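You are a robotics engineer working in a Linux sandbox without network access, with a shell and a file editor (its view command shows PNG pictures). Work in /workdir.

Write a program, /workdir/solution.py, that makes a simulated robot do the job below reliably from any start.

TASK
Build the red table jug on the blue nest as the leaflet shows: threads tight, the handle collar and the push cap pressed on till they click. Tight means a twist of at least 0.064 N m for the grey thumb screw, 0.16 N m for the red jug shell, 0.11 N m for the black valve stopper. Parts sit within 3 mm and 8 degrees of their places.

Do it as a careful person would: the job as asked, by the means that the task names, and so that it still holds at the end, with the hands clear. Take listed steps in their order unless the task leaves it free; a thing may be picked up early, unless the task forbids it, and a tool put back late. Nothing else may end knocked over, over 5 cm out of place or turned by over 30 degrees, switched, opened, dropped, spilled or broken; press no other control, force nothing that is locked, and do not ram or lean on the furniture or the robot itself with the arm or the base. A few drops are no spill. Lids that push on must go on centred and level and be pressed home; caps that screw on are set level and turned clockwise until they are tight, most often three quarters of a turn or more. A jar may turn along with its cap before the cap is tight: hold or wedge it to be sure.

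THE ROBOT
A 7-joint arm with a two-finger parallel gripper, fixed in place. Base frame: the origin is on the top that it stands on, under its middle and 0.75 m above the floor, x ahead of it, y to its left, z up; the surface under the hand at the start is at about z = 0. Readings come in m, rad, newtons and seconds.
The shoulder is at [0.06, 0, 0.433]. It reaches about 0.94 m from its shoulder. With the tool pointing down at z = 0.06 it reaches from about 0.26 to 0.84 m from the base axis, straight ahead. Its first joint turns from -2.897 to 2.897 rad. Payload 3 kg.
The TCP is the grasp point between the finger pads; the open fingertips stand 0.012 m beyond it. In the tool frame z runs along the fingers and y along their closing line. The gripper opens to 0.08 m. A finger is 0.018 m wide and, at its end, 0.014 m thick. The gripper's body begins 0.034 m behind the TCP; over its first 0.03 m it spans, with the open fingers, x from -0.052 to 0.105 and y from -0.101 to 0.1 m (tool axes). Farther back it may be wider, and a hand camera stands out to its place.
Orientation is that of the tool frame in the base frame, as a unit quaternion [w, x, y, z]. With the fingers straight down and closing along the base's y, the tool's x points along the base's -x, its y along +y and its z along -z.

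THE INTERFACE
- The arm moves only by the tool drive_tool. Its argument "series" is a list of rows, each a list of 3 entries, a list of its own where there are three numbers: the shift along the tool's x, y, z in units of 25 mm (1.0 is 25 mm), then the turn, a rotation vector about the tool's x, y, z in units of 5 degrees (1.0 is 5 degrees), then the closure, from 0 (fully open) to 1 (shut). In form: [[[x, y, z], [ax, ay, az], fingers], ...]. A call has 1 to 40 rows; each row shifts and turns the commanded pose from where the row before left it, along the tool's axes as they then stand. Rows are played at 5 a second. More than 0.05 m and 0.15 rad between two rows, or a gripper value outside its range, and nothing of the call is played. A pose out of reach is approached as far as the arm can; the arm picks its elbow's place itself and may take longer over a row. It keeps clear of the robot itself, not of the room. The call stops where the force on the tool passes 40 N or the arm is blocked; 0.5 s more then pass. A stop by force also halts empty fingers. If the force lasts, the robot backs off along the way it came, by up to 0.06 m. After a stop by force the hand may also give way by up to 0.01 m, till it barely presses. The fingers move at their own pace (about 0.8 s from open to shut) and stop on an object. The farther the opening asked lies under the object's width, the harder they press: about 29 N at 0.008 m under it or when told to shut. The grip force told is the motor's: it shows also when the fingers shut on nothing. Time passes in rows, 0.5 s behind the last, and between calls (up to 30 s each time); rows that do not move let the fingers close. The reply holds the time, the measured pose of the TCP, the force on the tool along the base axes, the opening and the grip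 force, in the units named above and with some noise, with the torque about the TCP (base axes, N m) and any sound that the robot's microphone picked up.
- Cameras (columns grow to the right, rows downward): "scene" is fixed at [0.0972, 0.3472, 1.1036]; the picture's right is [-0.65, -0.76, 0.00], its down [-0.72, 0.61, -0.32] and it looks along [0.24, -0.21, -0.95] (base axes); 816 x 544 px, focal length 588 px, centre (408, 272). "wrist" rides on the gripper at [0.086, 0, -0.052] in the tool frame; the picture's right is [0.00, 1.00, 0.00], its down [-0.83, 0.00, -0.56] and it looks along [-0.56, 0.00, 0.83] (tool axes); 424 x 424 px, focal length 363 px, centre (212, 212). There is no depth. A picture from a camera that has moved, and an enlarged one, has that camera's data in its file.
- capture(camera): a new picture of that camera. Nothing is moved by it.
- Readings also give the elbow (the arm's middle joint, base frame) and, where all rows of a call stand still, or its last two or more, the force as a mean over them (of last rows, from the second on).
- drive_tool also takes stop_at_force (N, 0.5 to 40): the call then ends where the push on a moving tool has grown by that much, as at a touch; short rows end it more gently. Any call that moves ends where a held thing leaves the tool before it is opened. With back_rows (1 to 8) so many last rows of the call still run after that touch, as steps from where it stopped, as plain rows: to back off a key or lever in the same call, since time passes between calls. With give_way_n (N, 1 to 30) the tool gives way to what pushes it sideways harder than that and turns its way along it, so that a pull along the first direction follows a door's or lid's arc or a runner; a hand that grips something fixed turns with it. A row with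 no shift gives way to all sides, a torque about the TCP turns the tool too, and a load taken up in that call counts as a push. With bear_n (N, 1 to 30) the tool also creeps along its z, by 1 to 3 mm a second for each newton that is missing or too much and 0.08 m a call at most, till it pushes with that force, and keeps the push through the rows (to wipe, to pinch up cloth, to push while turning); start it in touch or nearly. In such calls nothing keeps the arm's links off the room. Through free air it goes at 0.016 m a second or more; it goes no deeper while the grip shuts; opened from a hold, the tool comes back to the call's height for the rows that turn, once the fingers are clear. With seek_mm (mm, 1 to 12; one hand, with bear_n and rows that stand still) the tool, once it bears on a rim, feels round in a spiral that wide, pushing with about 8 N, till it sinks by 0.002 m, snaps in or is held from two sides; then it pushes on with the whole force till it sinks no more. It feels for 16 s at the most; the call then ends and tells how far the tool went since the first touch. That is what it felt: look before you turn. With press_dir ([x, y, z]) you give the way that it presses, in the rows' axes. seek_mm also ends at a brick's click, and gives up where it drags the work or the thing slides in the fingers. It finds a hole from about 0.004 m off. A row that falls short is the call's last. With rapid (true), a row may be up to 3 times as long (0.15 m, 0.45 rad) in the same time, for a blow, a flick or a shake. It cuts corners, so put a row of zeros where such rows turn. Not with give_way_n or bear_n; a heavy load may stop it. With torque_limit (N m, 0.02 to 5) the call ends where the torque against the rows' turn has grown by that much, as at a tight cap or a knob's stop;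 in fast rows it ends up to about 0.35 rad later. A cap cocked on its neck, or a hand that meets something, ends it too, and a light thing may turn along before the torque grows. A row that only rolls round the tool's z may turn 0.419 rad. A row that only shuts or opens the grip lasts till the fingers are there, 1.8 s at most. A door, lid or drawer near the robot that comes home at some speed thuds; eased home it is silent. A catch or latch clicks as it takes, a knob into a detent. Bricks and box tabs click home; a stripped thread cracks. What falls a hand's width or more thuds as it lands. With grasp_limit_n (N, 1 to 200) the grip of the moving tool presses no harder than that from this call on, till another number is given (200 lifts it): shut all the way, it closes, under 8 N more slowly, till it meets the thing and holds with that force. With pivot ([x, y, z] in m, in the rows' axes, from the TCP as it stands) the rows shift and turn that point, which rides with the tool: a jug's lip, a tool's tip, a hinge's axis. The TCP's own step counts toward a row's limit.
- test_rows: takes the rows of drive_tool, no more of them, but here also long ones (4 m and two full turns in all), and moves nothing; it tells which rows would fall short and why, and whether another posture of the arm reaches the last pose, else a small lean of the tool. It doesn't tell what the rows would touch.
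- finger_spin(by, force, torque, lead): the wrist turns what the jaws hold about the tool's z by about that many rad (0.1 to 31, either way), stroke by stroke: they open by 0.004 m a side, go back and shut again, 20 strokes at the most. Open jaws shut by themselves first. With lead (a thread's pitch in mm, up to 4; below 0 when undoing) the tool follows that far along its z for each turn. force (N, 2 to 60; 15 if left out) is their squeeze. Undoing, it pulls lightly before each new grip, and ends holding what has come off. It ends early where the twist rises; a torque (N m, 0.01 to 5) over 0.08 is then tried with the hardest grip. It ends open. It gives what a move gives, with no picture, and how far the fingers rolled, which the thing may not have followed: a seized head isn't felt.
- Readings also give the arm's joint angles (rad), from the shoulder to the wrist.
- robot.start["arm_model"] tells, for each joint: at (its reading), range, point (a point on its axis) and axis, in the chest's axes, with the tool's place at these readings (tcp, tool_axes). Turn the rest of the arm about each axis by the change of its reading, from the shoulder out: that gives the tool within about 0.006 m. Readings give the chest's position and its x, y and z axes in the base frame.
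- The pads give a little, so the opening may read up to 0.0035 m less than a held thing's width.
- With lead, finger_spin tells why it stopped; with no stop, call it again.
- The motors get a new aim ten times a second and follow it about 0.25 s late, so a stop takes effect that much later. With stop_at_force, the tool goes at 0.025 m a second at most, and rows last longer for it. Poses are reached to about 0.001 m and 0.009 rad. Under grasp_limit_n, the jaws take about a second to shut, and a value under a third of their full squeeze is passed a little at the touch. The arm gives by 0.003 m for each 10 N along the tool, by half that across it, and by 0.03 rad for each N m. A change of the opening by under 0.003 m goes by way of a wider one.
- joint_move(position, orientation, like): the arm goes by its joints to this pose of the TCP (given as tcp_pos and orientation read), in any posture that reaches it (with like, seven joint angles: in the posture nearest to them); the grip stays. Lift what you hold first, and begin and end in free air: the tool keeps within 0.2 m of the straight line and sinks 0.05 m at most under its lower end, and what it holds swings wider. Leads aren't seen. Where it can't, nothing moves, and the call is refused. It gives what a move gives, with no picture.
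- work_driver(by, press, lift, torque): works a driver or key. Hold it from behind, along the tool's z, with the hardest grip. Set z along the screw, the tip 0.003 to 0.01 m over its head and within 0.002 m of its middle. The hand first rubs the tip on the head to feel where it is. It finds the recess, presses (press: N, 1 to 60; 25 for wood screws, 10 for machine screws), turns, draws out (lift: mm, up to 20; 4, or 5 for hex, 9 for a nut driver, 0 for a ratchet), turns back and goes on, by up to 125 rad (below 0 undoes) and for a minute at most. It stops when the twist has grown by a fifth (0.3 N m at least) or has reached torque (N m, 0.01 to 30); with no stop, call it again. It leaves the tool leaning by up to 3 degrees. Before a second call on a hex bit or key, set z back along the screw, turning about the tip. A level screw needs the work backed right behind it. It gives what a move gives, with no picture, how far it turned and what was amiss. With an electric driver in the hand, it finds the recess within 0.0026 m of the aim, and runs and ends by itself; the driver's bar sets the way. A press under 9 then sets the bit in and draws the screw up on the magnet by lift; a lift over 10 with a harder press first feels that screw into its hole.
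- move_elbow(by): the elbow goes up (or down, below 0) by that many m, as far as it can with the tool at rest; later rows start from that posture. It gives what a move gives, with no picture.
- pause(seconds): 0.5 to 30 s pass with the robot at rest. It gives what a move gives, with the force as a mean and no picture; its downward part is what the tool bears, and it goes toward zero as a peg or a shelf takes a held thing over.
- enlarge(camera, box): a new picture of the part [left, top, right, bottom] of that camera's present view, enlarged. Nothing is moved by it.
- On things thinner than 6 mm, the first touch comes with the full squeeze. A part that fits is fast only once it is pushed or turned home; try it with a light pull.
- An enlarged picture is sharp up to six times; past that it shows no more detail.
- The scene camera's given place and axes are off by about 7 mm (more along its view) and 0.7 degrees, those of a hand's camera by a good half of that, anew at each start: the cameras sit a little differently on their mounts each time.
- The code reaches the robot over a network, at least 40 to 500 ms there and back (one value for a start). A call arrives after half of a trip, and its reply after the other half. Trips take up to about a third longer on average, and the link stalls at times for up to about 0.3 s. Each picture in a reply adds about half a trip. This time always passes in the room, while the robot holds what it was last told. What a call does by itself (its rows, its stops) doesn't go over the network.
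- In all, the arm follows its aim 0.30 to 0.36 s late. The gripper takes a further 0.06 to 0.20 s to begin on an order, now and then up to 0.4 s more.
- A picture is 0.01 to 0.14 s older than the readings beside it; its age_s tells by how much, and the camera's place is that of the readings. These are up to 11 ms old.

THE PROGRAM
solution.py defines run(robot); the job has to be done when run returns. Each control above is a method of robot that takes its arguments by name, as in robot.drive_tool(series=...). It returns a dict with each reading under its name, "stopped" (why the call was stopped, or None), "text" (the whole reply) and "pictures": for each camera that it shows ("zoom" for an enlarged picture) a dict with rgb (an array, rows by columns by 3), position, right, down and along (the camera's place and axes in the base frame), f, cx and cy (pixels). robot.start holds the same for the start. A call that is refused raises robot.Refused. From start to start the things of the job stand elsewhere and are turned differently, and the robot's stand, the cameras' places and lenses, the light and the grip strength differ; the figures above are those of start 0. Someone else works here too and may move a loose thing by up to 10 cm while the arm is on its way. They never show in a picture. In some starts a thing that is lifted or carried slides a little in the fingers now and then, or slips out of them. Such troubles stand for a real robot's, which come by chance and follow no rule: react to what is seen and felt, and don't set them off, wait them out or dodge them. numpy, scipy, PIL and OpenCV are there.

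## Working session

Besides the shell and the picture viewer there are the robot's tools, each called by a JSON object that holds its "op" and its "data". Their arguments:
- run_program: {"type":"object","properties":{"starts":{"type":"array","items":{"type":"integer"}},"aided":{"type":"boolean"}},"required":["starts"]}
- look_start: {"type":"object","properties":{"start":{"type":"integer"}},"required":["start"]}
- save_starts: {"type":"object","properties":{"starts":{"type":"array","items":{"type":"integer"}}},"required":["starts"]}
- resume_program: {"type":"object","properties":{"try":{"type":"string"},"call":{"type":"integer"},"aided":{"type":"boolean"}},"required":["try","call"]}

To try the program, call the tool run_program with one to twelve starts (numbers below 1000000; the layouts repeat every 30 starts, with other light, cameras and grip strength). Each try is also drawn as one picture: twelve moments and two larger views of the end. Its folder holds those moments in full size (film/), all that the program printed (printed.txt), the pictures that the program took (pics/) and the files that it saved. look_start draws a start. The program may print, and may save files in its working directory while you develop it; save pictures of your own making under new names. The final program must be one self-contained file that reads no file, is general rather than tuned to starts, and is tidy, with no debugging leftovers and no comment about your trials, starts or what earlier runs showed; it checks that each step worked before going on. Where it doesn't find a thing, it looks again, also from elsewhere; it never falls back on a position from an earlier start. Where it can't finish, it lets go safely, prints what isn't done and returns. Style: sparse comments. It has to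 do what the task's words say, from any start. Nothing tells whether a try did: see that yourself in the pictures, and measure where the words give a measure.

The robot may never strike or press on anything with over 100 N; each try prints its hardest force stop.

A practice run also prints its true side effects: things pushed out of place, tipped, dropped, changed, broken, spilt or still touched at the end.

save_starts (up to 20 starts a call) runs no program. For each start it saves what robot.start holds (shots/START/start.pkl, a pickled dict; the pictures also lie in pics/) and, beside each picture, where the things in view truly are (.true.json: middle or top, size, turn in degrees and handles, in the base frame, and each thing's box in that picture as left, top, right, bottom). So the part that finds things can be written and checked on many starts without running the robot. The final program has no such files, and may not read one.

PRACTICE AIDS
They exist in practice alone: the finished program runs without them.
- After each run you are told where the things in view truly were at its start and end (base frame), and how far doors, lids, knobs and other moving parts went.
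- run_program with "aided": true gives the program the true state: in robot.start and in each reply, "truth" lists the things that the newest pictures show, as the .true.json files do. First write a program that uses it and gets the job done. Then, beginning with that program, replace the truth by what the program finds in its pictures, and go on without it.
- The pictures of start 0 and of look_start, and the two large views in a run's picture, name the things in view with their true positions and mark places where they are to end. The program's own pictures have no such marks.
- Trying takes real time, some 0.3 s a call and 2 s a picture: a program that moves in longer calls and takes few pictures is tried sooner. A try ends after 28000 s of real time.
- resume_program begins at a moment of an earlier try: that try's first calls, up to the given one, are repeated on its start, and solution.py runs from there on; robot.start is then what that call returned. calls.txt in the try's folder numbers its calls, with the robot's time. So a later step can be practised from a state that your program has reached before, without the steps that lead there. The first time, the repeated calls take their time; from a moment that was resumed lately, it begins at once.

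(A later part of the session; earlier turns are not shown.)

```bash
cd /workdir; cat src/k_build.py
```

```text
# ---------------------------------------------------------------- building

def nudges(step, turns=()):
    """Small steps round a place, the nearest first."""
    yield Pose()
    for ring in (1, 2):
        yield from (Pose(R=yawed(ring * angle)) for angle in turns)
        yield from (Pose(ring * step * spoke(k * TAU / (6 * ring))) for k in np.arange(6 * ring) * 5 % (6 * ring))


def socket_heading(views, pose):
    """The foot's pose, turned so that the square over its socket lies on the edges seen."""
    body, square = (Shape(solid) for solid in FOOT.shape.solids)

    def support(place):
        traces = [Trace(view, square, place, MM, screens=[(body, place)]) for view in views]
        return sum(trace.support(np.zeros(len(trace.points)), 0.4 * MM) for trace in traces) / max(sum(len(t.points) for t in traces), 1)

    finds = [Find(support(place), place) for place in turned(pose, 240)[:60]]
    log('socket', np.degrees(heading(best(finds).pose.R[:, 0])) % 90, best(finds).score, np.median([f.score for f in finds]))  #D
    return best(finds).pose


class Builder:
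    def __init__(self, robot):
        self.arm, self.room = Arm(robot), Room()
        self.mover = Mover(self.arm, self.room)
        self.eyes = Eyes(self.mover)
        self.survey, self.hands = Survey(self.eyes), Hands(self.eyes)
        self.planner = self.hands.planner
        self.built, self.last_seen = [], {}
        self.moving = None

    def build(self):
        self.survey.look_round()
        log('DUMP', 'room')  #D
        for part in STEPS:
            log('=====', part.name)  #D
            self.install(part)
            self.built.append(part)
        self.mover.rise(0.36)

    def install(self, part):
        self.planner.shunned.clear()
        self.arm.sounds.clear()
        for _ in range(14):
            try:
                if self.advance(part):
                    return
            except Lost:
                raise
            except (Trouble, self.arm.robot.Refused) as trouble:
                log('TROUBLE', type(trouble).__name__, trouble)  #D
                self.recover(trouble)
        raise Trouble(f"the {part.name} couldn't be fitted")

    def advance(self, part):
        """Takes the next step toward having the part in the jug; tells whether it is in."""
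        room = self.room
        for other in self.loose():
            if other not in room.things and (other in self.last_seen or other is COLLAR or other is part):
                self.moving = None
                self.survey.relocate(other, self.last_seen.pop(other, None))
        if self.placed(part) or (part in CLICKS and self.arm.latched):
            return self.fasten(part)
        blocker = self.obstructing(part)
        if blocker is not None:
            self.move(blocker, self.parkings(blocker))
        elif not self.move(part, self.stations(part)):
            self.make_room(part)
        return False

    def recover(self, trouble):
        hands, part = self.hands, self.moving
        self.planner.shunned.append(self.arm.pose.R)
        self.arm.rest()
        if hands.holding:
            try:
                return self.put_aside()
            except Trouble as again:
                log('TROUBLE again', again)  #D
                self.arm.rest()
        if hands.holding:
            hands.lower(0.0, 3 * MM)
        if hands.part is not None:
            self.last_seen[part] = hands.carried.p
        elif isinstance(trouble, Gone) and part in self.room.things:
            self.last_seen[part] = self.room.things.pop(part)[1] @ part.shape.core
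        hands.let_go()
        self.arm.rest(1.5)

    # -- where parts belong

    def loose(self):
        return [part for part in STEPS if part not in self.built]

    def top(self, part):
        return self.room.pose(part) @ (UP * part.top)

    def seat(self, part):
        nest = self.survey.nest
        centre = nest.p if STEPS[part] is None else self.top(STEPS[part])
        # Tightening the stopper takes up the foot's play and turns the collar clockwise by about this much.
        return Pose([*centre[:2], part.seat], nest.R @ yawed(0.02 * (part is COLLAR)))

    def errors(self, part):
        """How far the part lies beside its seat, above it, and askew."""
        pose, seat = self.room.pose(part), self.seat(part)
        middle = UP * min(part.top, 0.05)
        return (np.linalg.norm((pose @ middle - seat @ middle)[:2]), (pose @ middle - seat @ middle)[2],
                pose.gap(seat)[1] if part is COLLAR else pose.tilt)

    def placed(self, part):
        beside, above, askew = self.errors(part)
        return beside < 3 * MM and abs(above - PROUD.get(part, 0) / 2) < PROUD.get(part, 0) / 2 + 2.2 * MM and askew < 0.09

    def inspect(self, part):
        """Measures a part on the jug from two sides."""
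        pose, side = self.room.pose(part), heading(-self.arm.pose.R[:, 0]) - heading(self.survey.nest.p)
        top, side = pose @ (UP * part.top), np.clip(wrap(side - 0.8) + 0.8, -1.6, 3.2)
        size, views = 0.2 if part is COLLAR else max(0.08, 3 * part.width / 2, 0.12 * (part is FOOT)), []
        for yaw in heading(top) + np.array([side, side + (1.8 if side < 0.8 else -1.8)]):
            if self.eyes.aim(top, 0.19 if part is COLLAR else 0.15, yaw, 0.1, skip=[part for part in STEPS if self.room.in_jug(part)]):
                views.append(self.eyes.shoot(top, size))
        screens, finds, guesses = self.room.near(top, part), [], [pose]
        if part is COLLAR and views:
            search = Search(views, part, pose @ part.shape.core, 0.03)
            guesses.append(best(search.match(guess, 0, np.arange(8) * 2 * MM) for guess in turned(self.seat(part), 90)).pose)
        for guess, (shift, tilt, cost) in itertools.product(guesses, ((3 * MM, 0.04, 0), (7 * MM, 0.3, 0.06))):
            play = [shift, shift, shift, tilt, tilt, 0.08 * (part in (FOOT, COLLAR))]
            found, score = refit(views, part.shape, guess, play, Pose(guess @ (UP * part.top)), screens) if views else (pose, 0.0)
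            finds.append(Find(score - cost, found))
        self.room.put(part, best(finds).pose)
        log('inspect', part.name, best(finds).pose.p / MM, 'top', best(finds).pose @ (UP * part.top) / MM, np.array(self.errors(part)) * [1000, 1000, 57.3], [f.score for f in finds])  #D
        if best(finds).score < 0.33:
            raise Gone(f"the {part.name} isn't on the jug")

    # -- moving parts

    def move(self, part, stations):
        """Takes the part to the first of the stations that a hold can be found for; tells whether there was one."""
        self.moving = part
        if part is FOOT and self.room.pose(part).tilt < 0.2:
            self.square_foot()
        for put, targets, steepest in stations:
            hold = self.planner.plan(part, self.room.pose(part), targets, steepest) if targets else None
            if hold is not None:
                log('move', part.name, put.__name__, 'slant', slant_of(self.room.pose(part).R @ hold.tool.R), slant_of(targets[0].R @ hold.tool.R), 'spot', hold.spot / MM, hold.gap)  #D
                self.hands.pick(part, hold)
                put(part, targets)
                return True
        return False

    def square_foot(self):
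        pose = self.room.pose(FOOT)
        views = self.eyes.orbit(pose.p + 0.01 * UP, 0.21, (-0.8, 0.7, 2.2), 0.12, (FOOT, "clutter"))
        pose, score = refit(views, Shape(FOOT.shape.solids[0]), pose, self.survey.STANDING, screens=self.room.near(pose.p, FOOT)) if views else (pose, 0)
        log('foot', pose.p / MM, score)  #D
        if score < 0.3:
            raise Gone("the foot has moved")
        self.room.put(FOOT, socket_heading(views, pose))

    def stations(self, part):
        """Where to take the part next: the way to set it down, the poses that will do, and the hand's greatest slant there."""
        seat, tilt = self.seat(part), self.room.pose(part).tilt
        if part is COLLAR:
            yield self.insert, [seat], 0.5
            yield self.rest_on_neck, turned(seat.raised(PROUD[part]), 24), 1.75
            yield from self.parkings(part)
        elif tilt < 0.5:
            yield self.insert, turned(seat, 4 if part is FOOT else 12), 0.95
        else:
            yield from self.parkings(part)

    def parkings(self, part):
        """Stations on the free mat: upright if the part can stand, else on its side."""
        spots, shape = self.free_spots(part), part.shape
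        rests = [axes for axes in shape.rests if abs(axes[2, 2]) < 0.5]
        if shape.round:
            rests = [np.eye(3)] + [axes @ yawed(roll) for axes in rests or [turn([0, np.pi / 2, 0])] for roll in np.arange(6) * TAU / 6]
        else:
            rests.sort(key=lambda axes: -axes[2] @ self.room.pose(part).R[2] if part in self.room.things else 0)
        for axes in rests:
            yield self.park, [shape.resting(pose.R @ axes, spot) for spot in spots for pose in turned(Pose(), 8)], 1.15

    def free_spots(self, part):
        survey, span = self.survey, part.shape.span
        here = (self.room.pose(part) if part in self.room.things else self.hands.carried).p
        spots = survey.places()[30:-30:6, 30:-30:6].reshape(-1, 3)
        room = self.room.distance(spots + 0.01 * UP, (part,), 0.2) - span
        costs = (np.linalg.norm(spots - here, axis=1) + 3 * np.abs(np.linalg.norm(spots, axis=1) - 0.52)
                 + 12 * np.maximum(0.07 - room, 0) + 8 * np.maximum(0.2 + span - np.linalg.norm(spots - survey.nest.p, axis=1), 0))
        chosen = []
        for i in np.argsort(costs):
            if room[i] > 0.015 and len(chosen) < 3 and all(np.linalg.norm(spots[i] - other) > 0.08 for other in chosen):
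                chosen.append(spots[i])
        return chosen

    def obstructing(self, part):
        """A loose part that lies over this one, or where it is to go."""
        places = [self.seat(part).raised(height) for height in (0, 0.01, 0.02, 0.04)]
        if part is not COLLAR:
            places += [self.room.pose(part).raised(height) for height in (0.006, 0.012, 0.024, 0.04)]
        points = spread(places, part.shape.skin)
        for other in self.loose():
            if other is not part and other in self.room.things:
                if other.shape.distance(self.room.pose(other).inverse() @ points).min() < (6 if other is COLLAR else 0.5) * MM:
                    return other
        return None

    def make_room(self, part, possible=None):
        """Moves aside whatever keeps the hand from the part or from the jug."""
        things = self.room.things
        ends = (self.room.pose(part).p, self.survey.nest.p)
        gaps = {other: min(np.linalg.norm((things[other][1] @ other.shape.middle - end)[:2]) for end in ends) - other.shape.span
                for other in self.loose() if other is not part and other in things}
        if possible is None:
            def possible():
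                return any(self.planner.plan(part, self.room.pose(part), targets, steepest) for _, targets, steepest in self.stations(part))
        for other in [*sorted((other for other in gaps if gaps[other] < 0.13), key=gaps.get), "tall", "clutter"]:
            if other in things:
                entry = things.pop(other)
                helps = possible()
                log('make room', getattr(other, 'name', other), helps)  #D
                if helps and other not in gaps:
                    return
                things[other] = entry
                if helps and self.move(other, self.parkings(other)):
                    return
        if not self.room.in_jug(part) and self.move(part, self.parkings(part)):
            return
        for other in sorted(gaps, key=gaps.get)[:2]:
            if self.move(other, self.parkings(other)):
                return
        raise Lost(f"the {part.name} can't be got at")

    def put_aside(self):
        part = self.hands.part
        if self.room.distance(self.hands.carried @ part.shape.skin).min() < 10 * MM:
            self.mover.slide(self.arm.pose.raised(min(part.entry, 0.03)), 0.012)
        for put, targets, _ in self.parkings(part):
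            if targets and slant_of(targets[0].R @ self.hands.hold.tool.R) < 1.4 and self.planner.landing(part, self.hands.hold, targets, 10 * MM):
                return put(part, targets)
        raise NoWay(f"no room to set the {part.name} down")

    def park(self, part, targets):
        hands = self.hands
        target = hands.bring(targets, 10 * MM)
        hands.lower(target.p[2] - 6 * MM, force=3)
        hands.release()
        pose = self.room.pose(part)
        if pose.tilt > 0.2:
            self.arm.rest(1.5)
            views = self.survey.close_views(part, pose)
            search = Search(views, part, pose @ part.shape.core, 0.015)
            find = confirm(views, part, search.climb(search.match(pose, 0.012), 0.1), self.survey.ASKEW, self.room)
            if not self.survey.accept(part, find):
                raise Gone(f"the {part.name} has rolled away")

    def rest_on_neck(self, part, targets):
        """Leaves the collar loose on the jug's neck, from where it can be taken from above."""
        hands = self.hands
        target, height = hands.bring(targets, part.entry + 4 * MM), part.entry + 4 * MM
        for nudge in nudges(1.2 * MM):
            hands.hover(target @ nudge, height)
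            hands.lower(part.seat + 4 * MM, 0.8 * MM, 2.5)
            height = hands.carried.p[2] - part.seat + 2 * MM
            log('neck', nudge.p / MM, (hands.carried.p - target.p) / MM, self.arm.force)  #D
            if height < 14.3 * MM:
                break
        hands.release()
        self.inspect(part)

    def insert(self, part, targets):
        hands = self.hands
        target = hands.bring(targets, part.entry + 4 * MM)
        if part is SHELL:
            # Its neck has to pass the gasket before its rim meets the foot.
            self.grope(part, Pose([*self.top(GASKET)[:2], part.seat + 13 * MM], target.R), 11 * MM, 1.5 * MM)
        self.grope(part, target, min(part.entry + 4 * MM, 40 * MM), PROUD.get(part, 0) * (part not in CLICKS) + 2.5 * MM)
        hands.release()
        self.inspect(part)

    def grope(self, part, target, start, slack):
        """Lowers the part to within the slack of the target, feeling round for the way in where it lands too high."""
        hands, touches = self.hands, []
        if hands.carried.p[2] > target.p[2] + start + 2 * MM:
            hands.lower(target.p[2] + start, 4 * MM)
        height = hands.carried.p[2] - target.p[2]
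        for nudge in [*nudges(0.9 * MM, (0.07, -0.07) * (part is FOOT)), None]:
            if height < slack or (part in CLICKS and self.arm.latched):
                return
            if self.arm.force[2] > 1.5 or touches:
                height += 3 * MM
                self.mover.slide(self.arm.pose.raised(3 * MM), 0.004)
            if len(touches) % 3 == 1:
                hands.review()
            if nudge is None:
                nudge, height = min(touches, key=lambda touch: touch[0])[1], max(touch[0] for touch in touches) + 2 * MM
            hands.hover(target @ nudge, height)
            height = self.sink(part, target.p[2], slack)
            touches.append((height, nudge))
            log('touch', nudge.p / MM, height / MM, hands.carried.p / MM, self.arm.force)  #D
        if height > slack + 4.5 * MM:
            raise Trouble(f"the {part.name} doesn't go in")

    def sink(self, part, level, slack):
        """One try at lowering the part; returns how far above the level it stays."""
        hands = self.hands
        for _ in range(3):
            hands.lower(level - 3 * MM)
            hands.bear(6 if part in CLICKS else 4)
            if hands.carried.p[2] < level + slack or self.arm.force[2] > 2.5:
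                break
        for force in (10, 16):
            if part in CLICKS and not self.arm.latched and hands.carried.p[2] < level + 0.55 * part.entry:
                hands.bear(force)
        hands.feel()
        return hands.carried.p[2] - level

    def fasten(self, part):
        """Screws a placed part down or presses it home, and tells whether it then sits on its seat."""
        self.moving = part
        if part in THREADS:
            stroke = self.planner.stroke(part)
            if stroke is None:
                self.make_room(part, lambda: self.planner.stroke(part))
                return False
            log('arc', stroke.angle, np.pi - stroke.tool.tilt)  #D
            self.hands.screw(part, stroke)
            self.room.put(part, self.room.pose(part).raised(part.seat - self.room.pose(part).p[2]))
            self.inspect(part)
            if "pop" in self.arm.sounds and not self.arm.latched:
                self.hands.press(part)
        elif part in CLICKS and not self.arm.latched:
            self.hands.press(part)
            self.inspect(part)
            if not self.arm.latched:
                raise Trouble(f"the {part.name} doesn't click")
        beside, above, askew = self.errors(part)
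        return part in CLICKS or (beside < 3 * MM and above < 2.2 * MM and askew < 0.1)


def run(robot):
    builder = Builder(robot)
    try:
        builder.build()
        print("The jug is built.")
    except (Trouble, robot.Refused) as trouble:
        print(f"Stopped, as {trouble}. Not fitted: {', '.join(part.name for part in builder.loose())}.")
        with contextlib.suppress(Trouble, robot.Refused):
            builder.hands.let_go()
            builder.mover.rise(0.3)
```

```bash
cd /workdir; cat src/a_core.py src/d_parts.py
```

```text
"""Builds the table jug on its nest, following the leaflet."""
import contextlib
import heapq
import itertools
import re
from dataclasses import dataclass, replace
from functools import cache, cached_property

import cv2
import numpy as np
from scipy import ndimage, optimize, spatial
from scipy.spatial.transform import Rotation

MM = 0.001
UP = np.array([0.0, 0.0, 1.0])
TAU = 2 * np.pi


LOG = [print]  #D
def log(*a): LOG[0](*a)  #D
class Trouble(Exception):
    """A step didn't work."""


class NoWay(Trouble):
    """There is no room for a move."""


class Gone(Trouble):
    """A part isn't where it was."""


class Lost(Trouble):
    """A part is nowhere to be seen."""


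# ---------------------------------------------------------------- geometry

def turn(vector):
    return cv2.Rodrigues(np.asarray(vector, float))[0]


def turn_of(matrix):
    return Rotation.from_matrix(matrix).as_rotvec()


def yawed(angle):
    return turn(UP * angle)


def unit(v):
    return v / np.maximum(np.linalg.norm(v, axis=-1, keepdims=True), 1e-12)


def wrap(angle, period=TAU):
    return (angle + period / 2) % period - period / 2


def heading(v):
    return np.arctan2(v[1], v[0])


def spoke(angle):
    return np.stack([np.cos(angle), np.sin(angle), np.zeros_like(angle)], -1)


def pointing(yaw, lean=0.0):
    """Tool axes: fingers down, the camera looking toward yaw, leant about the closing line."""
    return yawed(yaw) @ np.diag([-1.0, 1.0, -1.0]) @ turn([0, lean, 0])


class Pose:
    def __init__(self, p=(0, 0, 0), R=None):
        self.p = np.array(p, float)
        self.R = np.eye(3) if R is None else np.array(R, float)

    def __matmul__(self, other):
        if isinstance(other, Pose):
            return Pose(self.p + self.R @ other.p, self.R @ other.R)
        return np.asarray(other, float) @ self.R.T + self.p

    def inverse(self):
        return Pose(-self.R.T @ self.p, self.R.T)

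    def shifted(self, by):
        return Pose(self.p + by, self.R)

    def raised(self, by):
        return self.shifted(UP * by)

    def backed(self, by):
        return self.shifted(-self.R[:, 2] * by)

    def toward(self, other, share):
        return Pose(self.p + share * (other.p - self.p), self.R @ turn(share * turn_of(self.R.T @ other.R)))

    def gap(self, other):
        return np.linalg.norm(self.p - other.p), np.linalg.norm(turn_of(self.R.T @ other.R))

    @property
    def tilt(self):
        return np.arccos(np.clip(self.R[2, 2], -1, 1))


def turned(pose, count):
    """The pose at so many headings."""
    return [Pose(pose.p, yawed(k * TAU / count) @ pose.R) for k in range(count)]


# ---------------------------------------------------------------- the arm

CAMERA_LEAN = np.arctan2(0.5617, 0.8273)
MOUNT = Pose([0.0863, 0, -0.0525], turn([0, -CAMERA_LEAN, 0]) @ turn([0, 0, np.pi / 2]))


def rolls(angles, axis):
    return Rotation.from_rotvec(np.outer(angles, np.eye(3)[axis])).as_matrix()


class Kinematics:
    def __init__(self, start):
        model, chest = start["arm_model"], np.array(start["chest position"])
        self.low, self.high = np.array(model["range"]).T
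        self.points, self.axes = np.array(model["point"]) + chest, unit(np.array(model["axis"]))
        self.tool = Pose(np.array(model["tcp"]) + chest, np.array(model["tool_axes"]).T)
        self.tool, self.points, self.axes = self.forward(-np.array(model["at"]))
        self.shoulder = self.points[0]
        self.twists = np.arange(self.low[6], self.high[6], 0.012)
        self.untwists = rolls(-self.twists, 2)

    def forward(self, q):
        """The tool's pose, and a point and the axis of each joint."""
        R, p = np.eye(3), np.zeros(3)
        points, axes = np.empty((7, 3)), np.empty((7, 3))
        for i, (point, axis) in enumerate(zip(self.points, self.axes)):
            points[i], axes[i] = R @ point + p, R @ axis
            R = R @ turn(axis * q[i])
            p = points[i] - R @ point
        return Pose(p, R) @ self.tool, points, axes

    def roomy(self, goal, slack=0.1):
        """Whether the elbow keeps this far from its stop, whichever way the wrist is swung."""
        upper, fore = self.points[3] - self.shoulder, self.points[5] - self.points[3]
        shoulder, wrist = goal.inverse() @ self.shoulder, self.points[5] - self.tool.p
        nearest = np.hypot(np.hypot(*shoulder[:2]) - wrist[0], shoulder[2] - wrist[2])
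        return nearest > np.linalg.norm(upper + turn([0, self.high[3] - slack, 0]) @ fore)

    def postures(self, goal):
        """All joint angles that reach the goal, found for each angle of the last joint."""
        upper, fore = self.points[3] - self.shoulder, self.points[5] - self.points[3]
        hand = goal.R @ self.untwists
        reach = goal.p + hand @ (self.points[5] - self.tool.p) - self.shoulder
        cosine = ((reach ** 2).sum(1) - upper @ upper - fore @ fore) / (2 * np.linalg.norm(upper) * np.linalg.norm(fore))
        bend = np.arccos(np.clip(cosine, -1, 1)) + np.arctan2(*upper[::2]) - np.arctan2(*fore[::2])
        elbow = rolls(bend, 1)
        span, line, hinge = unit(upper + elbow @ fore), unit(reach), hand[:, :, 1]
        across, lean = np.cross([0, 1, 0], span), (line * hinge).sum(1)
        first = hinge - lean[:, None] * line
        swivel = -(elbow[:, :, 2] * span).sum(1) * lean / ((elbow[:, :, 2] * across).sum(1) * np.linalg.norm(first, axis=1) + 1e-9)
        found = []
        for side in (-1, 1):
            out = unit(swivel[:, None] * first + side * np.sqrt(np.maximum(1 - swivel ** 2, 0))[:, None] * np.cross(line, first))
            arm = np.stack([out, np.cross(line, out), line], -1) @ np.stack([across, np.cross(span, across), span], 1)
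            wrist = (arm @ elbow).transpose(0, 2, 1) @ hand
            for sign in (-1, 1):
                found.append(np.stack([np.arctan2(sign * arm[:, 1, 2], sign * arm[:, 0, 2]), sign * np.arccos(np.clip(arm[:, 2, 2], -1, 1)),
                                       np.arctan2(sign * arm[:, 2, 1], -sign * arm[:, 2, 0]), bend,
                                       np.arctan2(-wrist[:, 0, 1], wrist[:, 1, 1]),
                                       np.arctan2(-wrist[:, 2, 0], wrist[:, 2, 2]), self.twists], 1))
        return np.array(found)[:, (cosine < 0.985) & (np.abs(swivel) < 1)].reshape(-1, 7)

    def strain(self, q):
        """How awkward a posture is."""
        slack = np.minimum(q - self.low, self.high - q)
        return (q[..., 2] ** 2 + 0.1 * q[..., 4] ** 2 + (np.maximum(0.3 - slack, 0) ** 2).sum(-1) * 6
                + np.where((slack.min(-1) < 0.07) | (np.abs(q[..., 4]) > 2), np.inf, 0))

    def solve(self, goal, near=0.0, pull=0.0):
        """The easiest joint angles for the goal, drawn toward those given, or None."""
        options = self.postures(goal) if self.roomy(goal) else np.zeros((0, 7))
        options = options[self.strain(options) < 1.3]
        if len(options):
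            return options[np.argmin(self.strain(options) + pull * ((options - near) ** 2).sum(1))]


class Arm:
    def __init__(self, robot):
        self.robot = robot
        self.kinematics = Kinematics(robot.start)
        self.bias = np.zeros(3)
        self.closure = 0.0
        self.sounds = []
        self.note(robot.start)

    def note(self, reply):
        w, x, y, z = reply["orientation"]
        self.reply = reply
        self.pose = Pose(np.array(reply["tcp_pos"]) - self.bias, Rotation.from_quat([x, y, z, w]).as_matrix())
        self.joints = np.array(reply["joint angles"])
        self.width = reply["grip_width"]
        self.force = np.array(reply.get("mean force", reply["wrist_force"]))
        self.sounds += re.findall(r"\w+", str(reply.get("heard") or ""))
        return reply

    @property
    def latched(self):
        """Whether something has been heard to click on, and not to come off since."""
        return [sound for sound in ["pop", *self.sounds] if sound in ("snap", "click", "pop")][-1] != "pop"

    def drive(self, rows, **options):
        for first in range(0, len(rows), 40):
            reply = self.note(self.robot.drive_tool(series=rows[first:first + 40], **options))
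            if reply["stopped"]:
                break
        return reply

    def row(self, shift=(0, 0, 0), spin=(0, 0, 0)):
        return [(np.array(shift) / 0.025).tolist(), (np.degrees(spin) / 5).tolist(), self.closure]

    def rows(self, start, goal, step):
        length, angle = start.gap(goal)
        count = max(1, int(np.ceil(max(length / step, angle / min(0.14, 6 * step)))))
        spin = turn_of(start.R.T @ goal.R) / count
        return [self.row(start.toward(goal, i / count).R.T @ (goal.p - start.p) / count, spin) for i in range(count)]

    def glide(self, *goals, step=0.03, **options):
        legs = zip((self.pose,) + goals, goals)
        return self.drive([row for start, goal in legs for row in self.rows(start, goal, step)], **options)

    def settle(self, goal, within=0.4 * MM):
        for _ in range(4):
            length, angle = self.pose.gap(goal)
            if length < within and angle < 0.006:
                break
            self.glide(goal)

    def jump(self, goal, joints):
        x, y, z, w = Rotation.from_matrix(goal.R).as_quat().tolist()
        return self.note(self.robot.joint_move(position=(goal.p + self.bias).tolist(), orientation=[w, x, y, z],
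                                               like=joints.tolist()))

    def open_to(self, width):
        self.closure = float(np.clip(1 - width / 0.08, 0, 1))
        return self.drive([self.row()])

    def grip(self, force=200):
        self.closure = 1.0
        return self.drive([self.row()] * 2, grasp_limit_n=force)

    def rest(self, seconds=0.5):
        return self.note(self.robot.pause(seconds=seconds))
# ---------------------------------------------------------------- the jug and the bench (mm)

class Thing:
    """mark: the height of a section that shows its colour from all sides."""

    def __init__(self, name, colour, mark, *solids):
        self.name, self.colour, self.mark, self.shape = name, colour, mark * MM, Shape(*solids)


class Part(Thing):
    """seat: the height of its foot in the jug. entry: how far it slides in.
    band: the height and width at which it is pinched, and how far that spot lies beyond the TCP."""

    def __init__(self, name, colour, seat, entry, band, *solids):
        super().__init__(name, colour, band[0], *solids)
        self.seat, self.entry = seat * MM, entry * MM
        self.spot, self.width, self.depth = np.array(band) * MM
        self.pinches = [(Pose(UP * self.spot), self.width, self.depth, 0.0)]
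        self.top = solids[0].top


FOOT = Part("jug foot", "black", 12, 6, (18, 31, 6),
            Lathe((0, 0), (43, 0), (46, 12), (46, 16), (44, 16), (44, 25), (43, 26.4), (41, 26.4), (41, 3), (15.5, 3),
                  (15.5, 24), (10.4, 24), (10.4, 12), (0, 12)),
            Block((-16.5, -16.5, 0), (16.5, 16.5, 10)))
SCREW = Part("thumb screw", "grey", 25.2, 11, (17, 31, 8),
             Lathe((0, 0), (8.6, 0), (8.6, 10), (16.3, 10), (15.8, 19.5), (15.1, 20.6), (5, 20.6), (5, 24.3), (4, 25.3), (0, 25.3),
                   plain=(4,)))
CUSHION = Part("cushion", "brown", 45.3, 5, (12, 57, 5),
               Lathe((5.6, 0), (28.5, 0), (28.5, 19.4), (26.1, 19.4), (26.1, 6), (5.6, 6)))
LINER = Part("glass liner", "steel", 51.7, 14, (104, 37, 3),
             Lathe((0, 0), (25.8, 0), (25.8, 11), (34, 30), (35.5, 50), (34.5, 70), (28, 84), (18.5, 92), (18.5, 112.2),
                   (14.4, 112.2), (14.4, 80), (0, 80)))
GASKET = Part("neck gasket", "white", 155.8, 8.5, (6, 44, 8.5),
              Lathe((19, 0), (22.1, 0), (22.1, 9.6), (21.1, 10.6), (14.4, 10.6), (14.4, 8), (19, 8)))
SHELL = Part("jug shell", "red", 28.3, 138, (134, 51, 3),
             Lathe((44.5, 0), (46, 0), (48.5, 25), (48.3, 50), (45.5, 80), (40.7, 102), (31.1, 121.6), (25.6, 121.6),
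                   (25.6, 142.7), (14.5, 142.7), (14.5, 138), (23, 138), (23, 119), (38, 100), (44.5, 50)))
RING = Part("trim ring", "yellow", 149.3, 21, (4.5, 59, 9), Lathe((26.4, 0), (29.5, 0), (29.5, 9), (26.4, 9)))
STRAINER = Part("tea strainer", "steel", 135.2, 36, (41, 36.4, 8),
                Lathe((0, 0), (13, 0), (13, 35.4), (18.2, 35.4), (18.2, 45.2), (16.8, 45.2), (16.8, 37.4), (12, 37.4),
                      (12, 2), (0, 2)))
HANDLE = Rod((-28, 0, 22.7, 5.7), (-45, 0, 29.5, 5.7), (-67, 0, 19, 5.7), (-76, 0, -6.4, 5.7), (-76, 0, -42, 5.7),
             (-71, 0, -68.5, 5.7))
COLLAR = Part("handle collar", "black", 158, 22, (23, 59, 3),
              Lathe((27, 0), (29.5, 0), (29.5, 34.8), (18.8, 34.8), (18.8, 14.6), (27, 14.6), plain=(5,)), HANDLE,
              Rod((29, 5.5, 31, 5.5), (49.4, 2, 34.8, 1.7)), Rod((29, -5.5, 31, 5.5), (49.4, -2, 34.8, 1.7)))
STOPPER = Part("valve stopper", "black", 183.2, 10, (17.5, 48.4, 7),
               Lathe((4.5, 0), (16.6, 0), (16.6, 10.2), (24.2, 10.2), (24.2, 22.3), (9.6, 22.3), (9.6, 28), (7.7, 28),
                     (7.7, 22), (4.5, 22)))
PIN = Part("valve pin", "yellow", 188, 24, (26.5, 14, 8),
           Lathe((0, 0), (4, 0), (4, 18.2), (7, 18.2), (7, 29.3), (6, 30.3), (0, 30.3)))
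CAP = Part("push cap", "red", 207, 12, (11, 28.8, 6), Lathe((0, 0), (14.4, 0), (14.4, 16.3), (12.9, 17.8), (0, 17.8)))

# Each part in the leaflet's order, with the part that it is centred on.
STEPS = {FOOT: None, SCREW: FOOT, CUSHION: SCREW, LINER: CUSHION, GASKET: LINER, SHELL: FOOT, RING: SHELL,
         STRAINER: SHELL, COLLAR: SHELL, STOPPER: COLLAR, PIN: STOPPER, CAP: PIN}
# How far above its seat a part rests before it is screwed down or clicked on.
PROUD = {SCREW: 3.8 * MM, SHELL: 4.7 * MM, STOPPER: 2.4 * MM, COLLAR: 2 * MM, CAP: 5 * MM}
# The twist asked for, the twist aimed at (N m), the pitch and the thread's length in radians.
THREADS = {SCREW: (0.064, 0.13, 1.5 * MM, 12.4), SHELL: (0.16, 0.25, 3 * MM, 9.2), STOPPER: (0.11, 0.16, 2.5 * MM, 5.8)}
CLICKS = (COLLAR, CAP)

COLLAR.pinches += [(Pose(UP * height * MM), COLLAR.width, 0, 0.1) for height in (5, 12)]
COLLAR.pinches += [(Pose((a + b) / 2, turn([0, np.arctan2(*(a - b)[::2]), 0])), 11.4 * MM, 3 * MM, 0.9)
                   for a, b in zip(HANDLE.knots[1:], HANDLE.knots[2:])]

BOLTS = np.array([(x, y, 15.7) for x in (-53, 53) for y in (-53, 53)]) * MM
NEST = Shape(Block((-65, -65, 0), (65, 65, 11.4), 2), Block((-11, -11, 0), (11, 11, 17.4)),
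             Marks(*[circle(4.85 * MM, z, 18, (x, y)) for x, y, z in BOLTS]))
POST = Thing("post", "white", 8, Lathe((0, 0), (25, 0), (25, 96), (0, 96)), Block((-42, -42, 0), (42, 42, 8)))
LEAFLET = Shape(Wedge(*[(x, y, z) for x in (-214, 214) for y, z in ((-4, 0), (148, 270), (196, 270), (196, 0))]))
STAND = Shape(Block((-190, -130, 0), (145, 220, 100)))
POLE = Shape(Rod((-150, 170, 0, 35), (-150, 170, 1500, 35)))
COLUMN = Shape(Rod((50, 0, 100, 100), (60, 0, 430, 90)))
```

```bash
cd /workdir; cat src/i_grasp.py src/j_hands.py
```

```text
# ---------------------------------------------------------------- choosing a hold

@dataclass
class Hold:
    """The tool's pose in a part's frame, the spot that is pinched, its width and the room left beside it."""
    tool: Pose
    spot: np.ndarray
    width: float
    gap: float = 6 * MM

    @property
    def opening(self):
        return min(self.width + 2 * self.gap, 0.08)


@dataclass
class Stroke:
    """A clockwise turn of the hand about the upright through a point, from a first pose."""
    axis: np.ndarray
    tool: Pose
    angle: float

    def step(self, angle):
        """The shift and the turn, in the tool's axes, that go on by an angle."""
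        step = self.tool.inverse() @ Pose(self.axis, yawed(-angle)) @ self.tool.shifted(-self.axis)
        return step.p, turn_of(step.R)

    def done(self, pose):
        return (heading(self.tool.R[:, 1]) - heading(pose.R[:, 1]) + 1) % TAU - 1


@cache
def pinch_table(part):
    """Every way to pinch the part: tool axes, TCP, spot, width and cost."""
    turns = np.array([pointing(yaw, lean) for yaw in np.arange(36) * TAU / 36 for lean in np.arange(-16, 16) * TAU / 32])
    rows = []
    for frame, width, depth, cost in part.pinches:
        for aside, beyond, extra in ((0, depth, 0), (5 * MM, 9 * MM, 0.25), (-5 * MM, 9 * MM, 0.25), (0, 8.9 * MM, 0.15)):
            axes = frame.R @ turns
            rows.append((axes, frame.p - axes @ [aside, 0, beyond], np.tile(frame.p, (len(turns), 1)),
                         np.full(len(turns), width), np.full(len(turns), cost + extra)))
    return joined(rows)


def slant_of(axes):
    return np.arccos(np.clip(-axes[..., 2, 2], -1, 1))


def crowding(clearance):
    """The cost of passing things this closely."""
    return np.interp(clearance, np.array([1.5, 3, 6, 14]) * MM, (1.5, 0.7, 0.3, 0)) if clearance > 1.5 * MM else np.inf


class Planner:
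    BACK = 50 * MM

    def __init__(self, mover):
        self.mover, self.room = mover, mover.room
        self.shunned = []
        self.extremes = hand(0.06)[spatial.ConvexHull(hand(0.06)).vertices]

    def picks(self, part, pose, end, steepest):
        """Holds that the hand can take, the best first, of those that leave it no more slanted than that at the end."""
        axes, points, spots, widths, costs = pinch_table(part)
        slants, last = slant_of(pose.R @ axes), slant_of(end.R @ axes)
        lowest = (pose @ points)[:, 2] + ((pose.R @ axes)[:, 2] @ self.extremes.T).min(1)
        costs = costs + 0.6 * slants + 0.8 * last + 1.5 * np.abs((pose.R @ axes)[:, 2, 1])
        for failed in self.shunned:
            costs += np.interp(((pose.R @ axes) * failed).sum((1, 2)), (2.3, 2.9), (0, 1.2))
        costs[(slants > 1.35) | (last > steepest) | (lowest < self.room.floor + MM)] = np.inf
        waiting = []
        for i in np.argsort(costs)[:min(np.isfinite(costs).sum(), 2500)]:
            while waiting and waiting[0][0] <= costs[i]:
                yield heapq.heappop(waiting)[-1]
            tool = Pose(points[i], axes[i])
            for gap, extra in ((6 * MM, 0), (3 * MM, 0.35)):
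                hold = Hold(tool, spots[i], widths[i], gap)
                way = spread([tool.backed(share * self.BACK) for share in (0, 0.3, 0.6, 1)], hand(hold.opening))
                if part.shape.distance(way[:3]).min() > 1.6 * MM:
                    cost = costs[i] + extra + crowding(self.room.distance(pose @ way, (part,)).min())
                    joints = self.reach(pose @ tool) if cost < np.inf else None
                    if joints is not None:
                        heapq.heappush(waiting, (cost + self.mover.kinematics.strain(joints), i, gap, hold))
        while waiting:
            yield heapq.heappop(waiting)[-1]

    def reach(self, tool):
        """Joint angles for the pose from which the hand advances to this one."""
        joints = self.mover.posture(tool)
        return None if joints is None else self.mover.onward(tool.backed(self.BACK), joints)

    def landing(self, part, hold, targets, height):
        """The best of the targets for a part that is held so and comes down from a height, and the joint angles there; or None."""
        kinematics, opened, options = self.mover.kinematics, hand(hold.width + 7 * MM), []
        for i, target in enumerate(targets):
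            tool = target @ hold.tool
            if all(kinematics.roomy(tool.raised(rise)) for rise in np.linspace(0, max(height + 12 * MM, 35 * MM), 4)):
                way = spread([tool.raised(2.5 * MM), tool.raised(20 * MM), tool.backed(15 * MM), tool.backed(40 * MM)], opened)
                clearance = self.room.clearance(way, (part,))
                cost = crowding(clearance[0]) + crowding(clearance[1:].min())
                joints = self.mover.posture(tool) if cost < np.inf else None
                if joints is not None:
                    cost += kinematics.strain(joints) + 0.02 * np.abs(joints - self.mover.arm.joints).sum()
                    options.append((cost, i, target, joints))
        return min(options)[2:] if options else None

    def plan(self, part, pose, targets, steepest):
        """A hold that serves both to pick the part up and to set it down at one of the targets, or None."""
        holds = itertools.islice(self.picks(part, pose, targets[0], steepest), 200)
        height = part.entry + 4 * MM if targets[0].p[2] > 0.1 or part is SHELL else 16 * MM
        return next((hold for hold in holds if self.landing(part, hold, targets, height)), None)

    def stroke(self, part):
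        """The widest free stroke for screwing the part down, or None. The hand leans only if it must."""
        spot = self.room.pose(part) @ (UP * part.spot) * [1, 1, 0] + UP * (part.seat + part.spot)
        jug, step = [thing for thing in STEPS if self.room.in_jug(thing)], 0.07
        outline, found = np.vstack([hand(part.width + 9 * MM), PALM + 7 * MM * UP]), Stroke(spot, None, 0.5)
        for lean in (0, 0.25, 0.4, 0.55):
            aside = 5 * MM * (lean > 0)
            depth = 12 * MM - (12 * MM - part.depth - (9 * MM - aside) * np.sin(lean)) / np.cos(lean)
            poses = [Pose(spot, pointing(heading(spot) + angle, lean)) @ Pose([aside, 0, -depth]) for angle in np.arange(3.15, -1.6, -step)]
            free = self.room.distance(spread(poses, outline), jug).min(1) > 7 * MM
            for i in np.flatnonzero(free):
                joints = self.mover.posture(poses[i])
                free[i] = joints is not None and abs(joints[2]) < 0.5 and self.mover.kinematics.roomy(poses[i].raised(0.035))
            for run, in ndimage.find_objects(ndimage.label(free)[0]):
                angle = min((run.stop - run.start - 3) * step, 4.3)
                if angle > found.angle:
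                    found = Stroke(spot, poses[run.start], angle)
            if found.angle > 1.3:
                break
        return found if found.tool else None

    def poke(self, part):
        """The tool's pose with the fingertips on the middle of the part's top."""
        top = self.room.pose(part) @ (UP * part.top)
        for lean, swing in itertools.product((0, 0.2, 0.35, 0.5), (0, 0.5, -0.5, 1, -1, 1.5, 2, 2.5)):
            tool = Pose(top, pointing(heading(top) + swing, lean)) @ Pose([7 * MM * (lean > 0), 0, -12 * MM])
            if (self.room.distance(tool @ hand(part.width), (part,)).min() > 5 * MM
                    and self.mover.posture(tool) is not None and self.mover.posture(tool.raised(0.03)) is not None):
                return tool
        raise NoWay(f"no room to press the {part.name}")
# ---------------------------------------------------------------- picking, placing, turning

class Hands:
    def __init__(self, eyes):
        self.eyes, self.mover, self.arm, self.room = eyes, eyes.mover, eyes.arm, eyes.mover.room
        self.planner = Planner(self.mover)
        self.part = self.hold = self.edges = None
        self.screwed = 0.0

    def pick(self, part, hold):
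        arm = self.arm
        pose = self.approach(part, hold)
        arm.grip()
        tool = pose.inverse() @ arm.pose
        tool.p += tool.R[:, 1] * (tool.R[:, 1] @ (hold.spot - tool.p))
        self.part, self.hold, self.screwed = part, replace(hold, tool=tool), 0.0
        del self.room.things[part]
        self.feel()
        view = self.eyes.shoot()
        self.refit_hold(view, part.shape, 3 * MM)
        self.edges = as_seen(view, part.shape, self.carried) or part.shape
        self.mover.slide(arm.pose.raised(22 * MM), 0.012)
        self.review()

    def approach(self, part, hold):
        """Brings the open fingers round the part, looking twice on the way, since it may be moved meanwhile."""
        arm, views = self.arm, []
        pose = first = self.room.pose(part)
        arm.open_to(hold.opening)
        self.mover.travel((pose @ hold.tool).backed(Planner.BACK), self.planner.reach(pose @ hold.tool))
        rise, loose = (0, 0) if first.p[2] == 0 else (0.7 * MM, 0.02)
        spin = 0.02 if part in (FOOT, COLLAR) or first.tilt > 0.1 else 0
        for play, back in ((4 * MM, 22 * MM), (1.5 * MM, 3 * MM)):
            views.append(self.eyes.shoot(pose @ part.shape.middle, max(3 * part.shape.span, 0.08)))
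            pose, score = refit(views, part.shape, pose, [play, play, rise, loose, loose, spin], screens=self.room.near(pose.p, part))
            log('sight', part.name, (pose.p - first.p) / MM, pose.p / MM, score, 0.0)  #D
            if score < 0.34 or np.linalg.norm(pose.p - first.p) > 6 * MM:
                raise Gone(f"the {part.name} has moved")
            if arm.glide((pose @ hold.tool).backed(back), stop_at_force=7)["stopped"]:
                raise Gone(f"the hand met something at the {part.name}")
        arm.settle(pose @ hold.tool)
        if arm.pose.gap(pose @ hold.tool)[0] > 2.5 * MM:
            raise NoWay(f"the hand can't get to the {part.name}")
        return pose

    @property
    def holding(self):
        return self.part is not None and -5 * MM < self.arm.width - self.hold.width < 2.5 * MM

    @property
    def carried(self):
        return self.arm.pose @ self.hold.tool.inverse()

    def feel(self):
        if not self.holding:
            raise Gone(f"the {self.part.name} isn't in the fingers")

    def refit_hold(self, view, shape, least):
        """Takes note if the part clearly sits elsewhere between the fingers; returns how well it is seen."""
        pose = self.carried
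        frame = Pose(pose @ self.hold.spot, self.arm.pose.R)
        _, unmoved = refit([view], shape, pose, [0.5 * MM, 0.4 * MM, 0.5 * MM, 0.002, 0.005, 0.002], frame)
        found, score = refit([view], shape, pose, [5 * MM, 0.4 * MM, 7 * MM, 0.002, 0.2, 0.002], frame)
        change = frame.inverse() @ found @ pose.inverse() @ frame
        log('held' if least < 2 * MM else 'grip', self.part.name, change.p / MM, np.degrees(turn_of(change.R)), score, unmoved, self.arm.width / MM, 'at', pose.p / MM)  #D
        if score > max(unmoved + 0.1, 0.4) and np.linalg.norm(change.p) + 0.03 * abs(turn_of(change.R)[1]) > least:
            log('SLID', self.part.name, change.p / MM, np.degrees(turn_of(change.R))[1])  #D
            self.hold.tool = found.inverse() @ self.arm.pose
        self.mover.load = self.hold.tool.inverse() @ self.part.shape.skin
        return max(score, unmoved)

    def review(self):
        """Compares how the part sits between the fingers with how it sat when it was gripped."""
        self.feel()
        view = self.eyes.shoot()
        if self.refit_hold(view, self.edges, 1.5 * MM) < 0.4:
            self.refit_hold(view, self.part.shape, 3 * MM)

    def bring(self, targets, height):
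        """Carries the part to this height over the best of the targets, and returns that one."""
        landing = self.planner.landing(self.part, self.hold, targets, height)
        if landing is None:
            raise NoWay(f"no room to set the {self.part.name} down")
        target, joints = landing
        over = (target @ self.hold.tool).raised(height + 12 * MM)
        self.mover.travel(over, self.mover.onward(over, joints))
        self.review()
        self.hover(target, height)
        return target

    def hover(self, target, height):
        self.arm.settle((target @ self.hold.tool).raised(height))
        self.feel()

    def lower(self, height, step=1.2 * MM, force=4):
        """Goes down till the part is at this height or touches something; tells whether it touched."""
        stopped = self.arm.glide(self.arm.pose.raised(height - self.carried.p[2]), step=step, stop_at_force=force)["stopped"]
        self.feel()
        return bool(stopped)

    def bear(self, force, rows=None, **options):
        """Pushes down, during the rows or else for a moment."""
        reply = self.arm.drive(rows or [self.arm.row()] * 6, bear_n=force, press_dir=(-self.arm.pose.R[2]).tolist(), **options)
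        if not rows: log('bear', force, self.arm.pose.p / MM, self.arm.force)  #D
        return reply

    def release(self):
        arm, part = self.arm, self.part
        self.room.put(part, self.carried)
        arm.open_to(self.hold.width + 7 * MM)
        self.part, self.mover.load = None, np.zeros((0, 3))
        self.mover.slide(arm.pose.backed(35 * MM), 0.015)

    def let_go(self):
        """Opens the fingers and draws back, whatever state they are in."""
        arm = self.arm
        if arm.closure == 1:
            arm.open_to(min(arm.width + 10 * MM, 0.08))
        self.part, self.mover.load = None, np.zeros((0, 3))
        back = arm.pose.backed(40 * MM)
        if self.room.clearance(back @ hand(arm.width)) >= min(self.room.clearance(arm.pose @ hand(arm.width)), 5 * MM):
            arm.glide(back, step=0.015)

    def press(self, part):
        """Presses on the part's top with the fingertips till it clicks."""
        arm, tool = self.arm, self.planner.poke(part)
        arm.open_to(max(part.width - 25 * MM, 0))
        self.mover.travel(tool.raised(25 * MM))
        arm.settle(tool.raised(6 * MM))
        arm.glide(tool.raised(-6 * MM), step=1.2 * MM, stop_at_force=4)
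        for force in (10, 18, 28):
            if not arm.latched:
                self.bear(force)
        self.mover.slide(arm.pose.raised(30 * MM))

    def twist(self, axis, readings):
        """The mean torque about the upright through a point."""
        arm = self.arm
        return np.mean([arm.rest()["torque"][2] + np.cross(arm.pose.p - axis, arm.force)[2] for _ in range(readings)])

    def screw(self, part, stroke):
        """Turns the part clockwise, stroke by stroke, till it is tight."""
        arm, (_, aim, pitch, length) = self.arm, THREADS[part]
        opening = part.width + 9 * MM
        arm.open_to(opening)
        self.mover.travel(stroke.tool.raised(35 * MM))
        zero, snug, limit = self.twist(stroke.axis, 5), False, max(self.screwed, length) + 1.2 * TAU
        while self.screwed < limit:
            grip = stroke.tool.raised(max(length - self.screwed, 0) * pitch / TAU + MM)
            if arm.glide(grip, stop_at_force=7)["stopped"]:
                raise Trouble(f"the fingers met something at the {part.name}")
            arm.settle(grip)
            arm.grip()
            if abs(arm.width - part.width) > 4 * MM:
                raise Gone(f"the {part.name} isn't in the fingers")
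            if not snug:
                rows, angle = [arm.row()] * 2, 0.0
                while angle < stroke.angle:
                    step = np.interp(self.screwed + angle - length, (-1.2, -0.8, 0.9, 1.5), (0.14, 0.035, 0.035, 0.07))
                    rows.append(arm.row(*stroke.step(step)))
                    angle += step
                snug = bool(self.bear(4, rows, torque_limit=max(0.55 * aim, 0.09))["stopped"])
                log('stroke', self.screwed, stroke.done(arm.pose), stroke.angle, arm.pose.p / MM, arm.force, arm.reply['torque'], snug)  #D
            tight, snug = self.tighten(part, stroke, zero) if snug else (False, False)
            angle = stroke.done(arm.pose)
            self.screwed += angle
            arm.open_to(opening)
            if tight:
                return self.mover.slide(arm.pose.raised(35 * MM), 0.015)
            self.mover.slide(arm.pose.raised(grip.p[2] + 2 * MM - arm.pose.p[2]))
            count = int(np.ceil(abs(angle) / (0.35 if stroke.tool.tilt > 3.1 else 0.14))) or 1
            arm.drive([arm.row(*stroke.step(-angle / count))] * count)
            self.mover.check()
        raise Trouble(f"the {part.name} doesn't get tight")

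    def tighten(self, part, stroke, zero):
        """Goes on in small steps, measuring the twist; tells whether the part is tight, and whether it is still snug."""
        arm, (asked, aim, _, _), twists = self.arm, THREADS[part], [0.0]
        while stroke.done(arm.pose) < stroke.angle + 0.12:
            arm.drive([arm.row(*stroke.step(0.012 if twists[-1] > 0.04 else 0.02))])
            twists.append(self.twist(stroke.axis, 2) - zero)
            if twists[-1] > aim:
                twists[-1] = 0.4 * twists[-1] + 0.6 * (self.twist(stroke.axis, 3) - zero)
            tight = twists[-1] > aim or (len(twists) > 12 and min(twists[-12:]) > 1.2 * asked) or "pop" in arm.sounds
            if tight or (len(twists) > 12 and max(twists[-6:]) < 0.05):
                log('tight' if tight else 'slack', self.screwed + stroke.done(arm.pose), np.array(twists), zero)  #D
                return tight, False
        log('steps', np.array(twists))  #D
        return False, True
```

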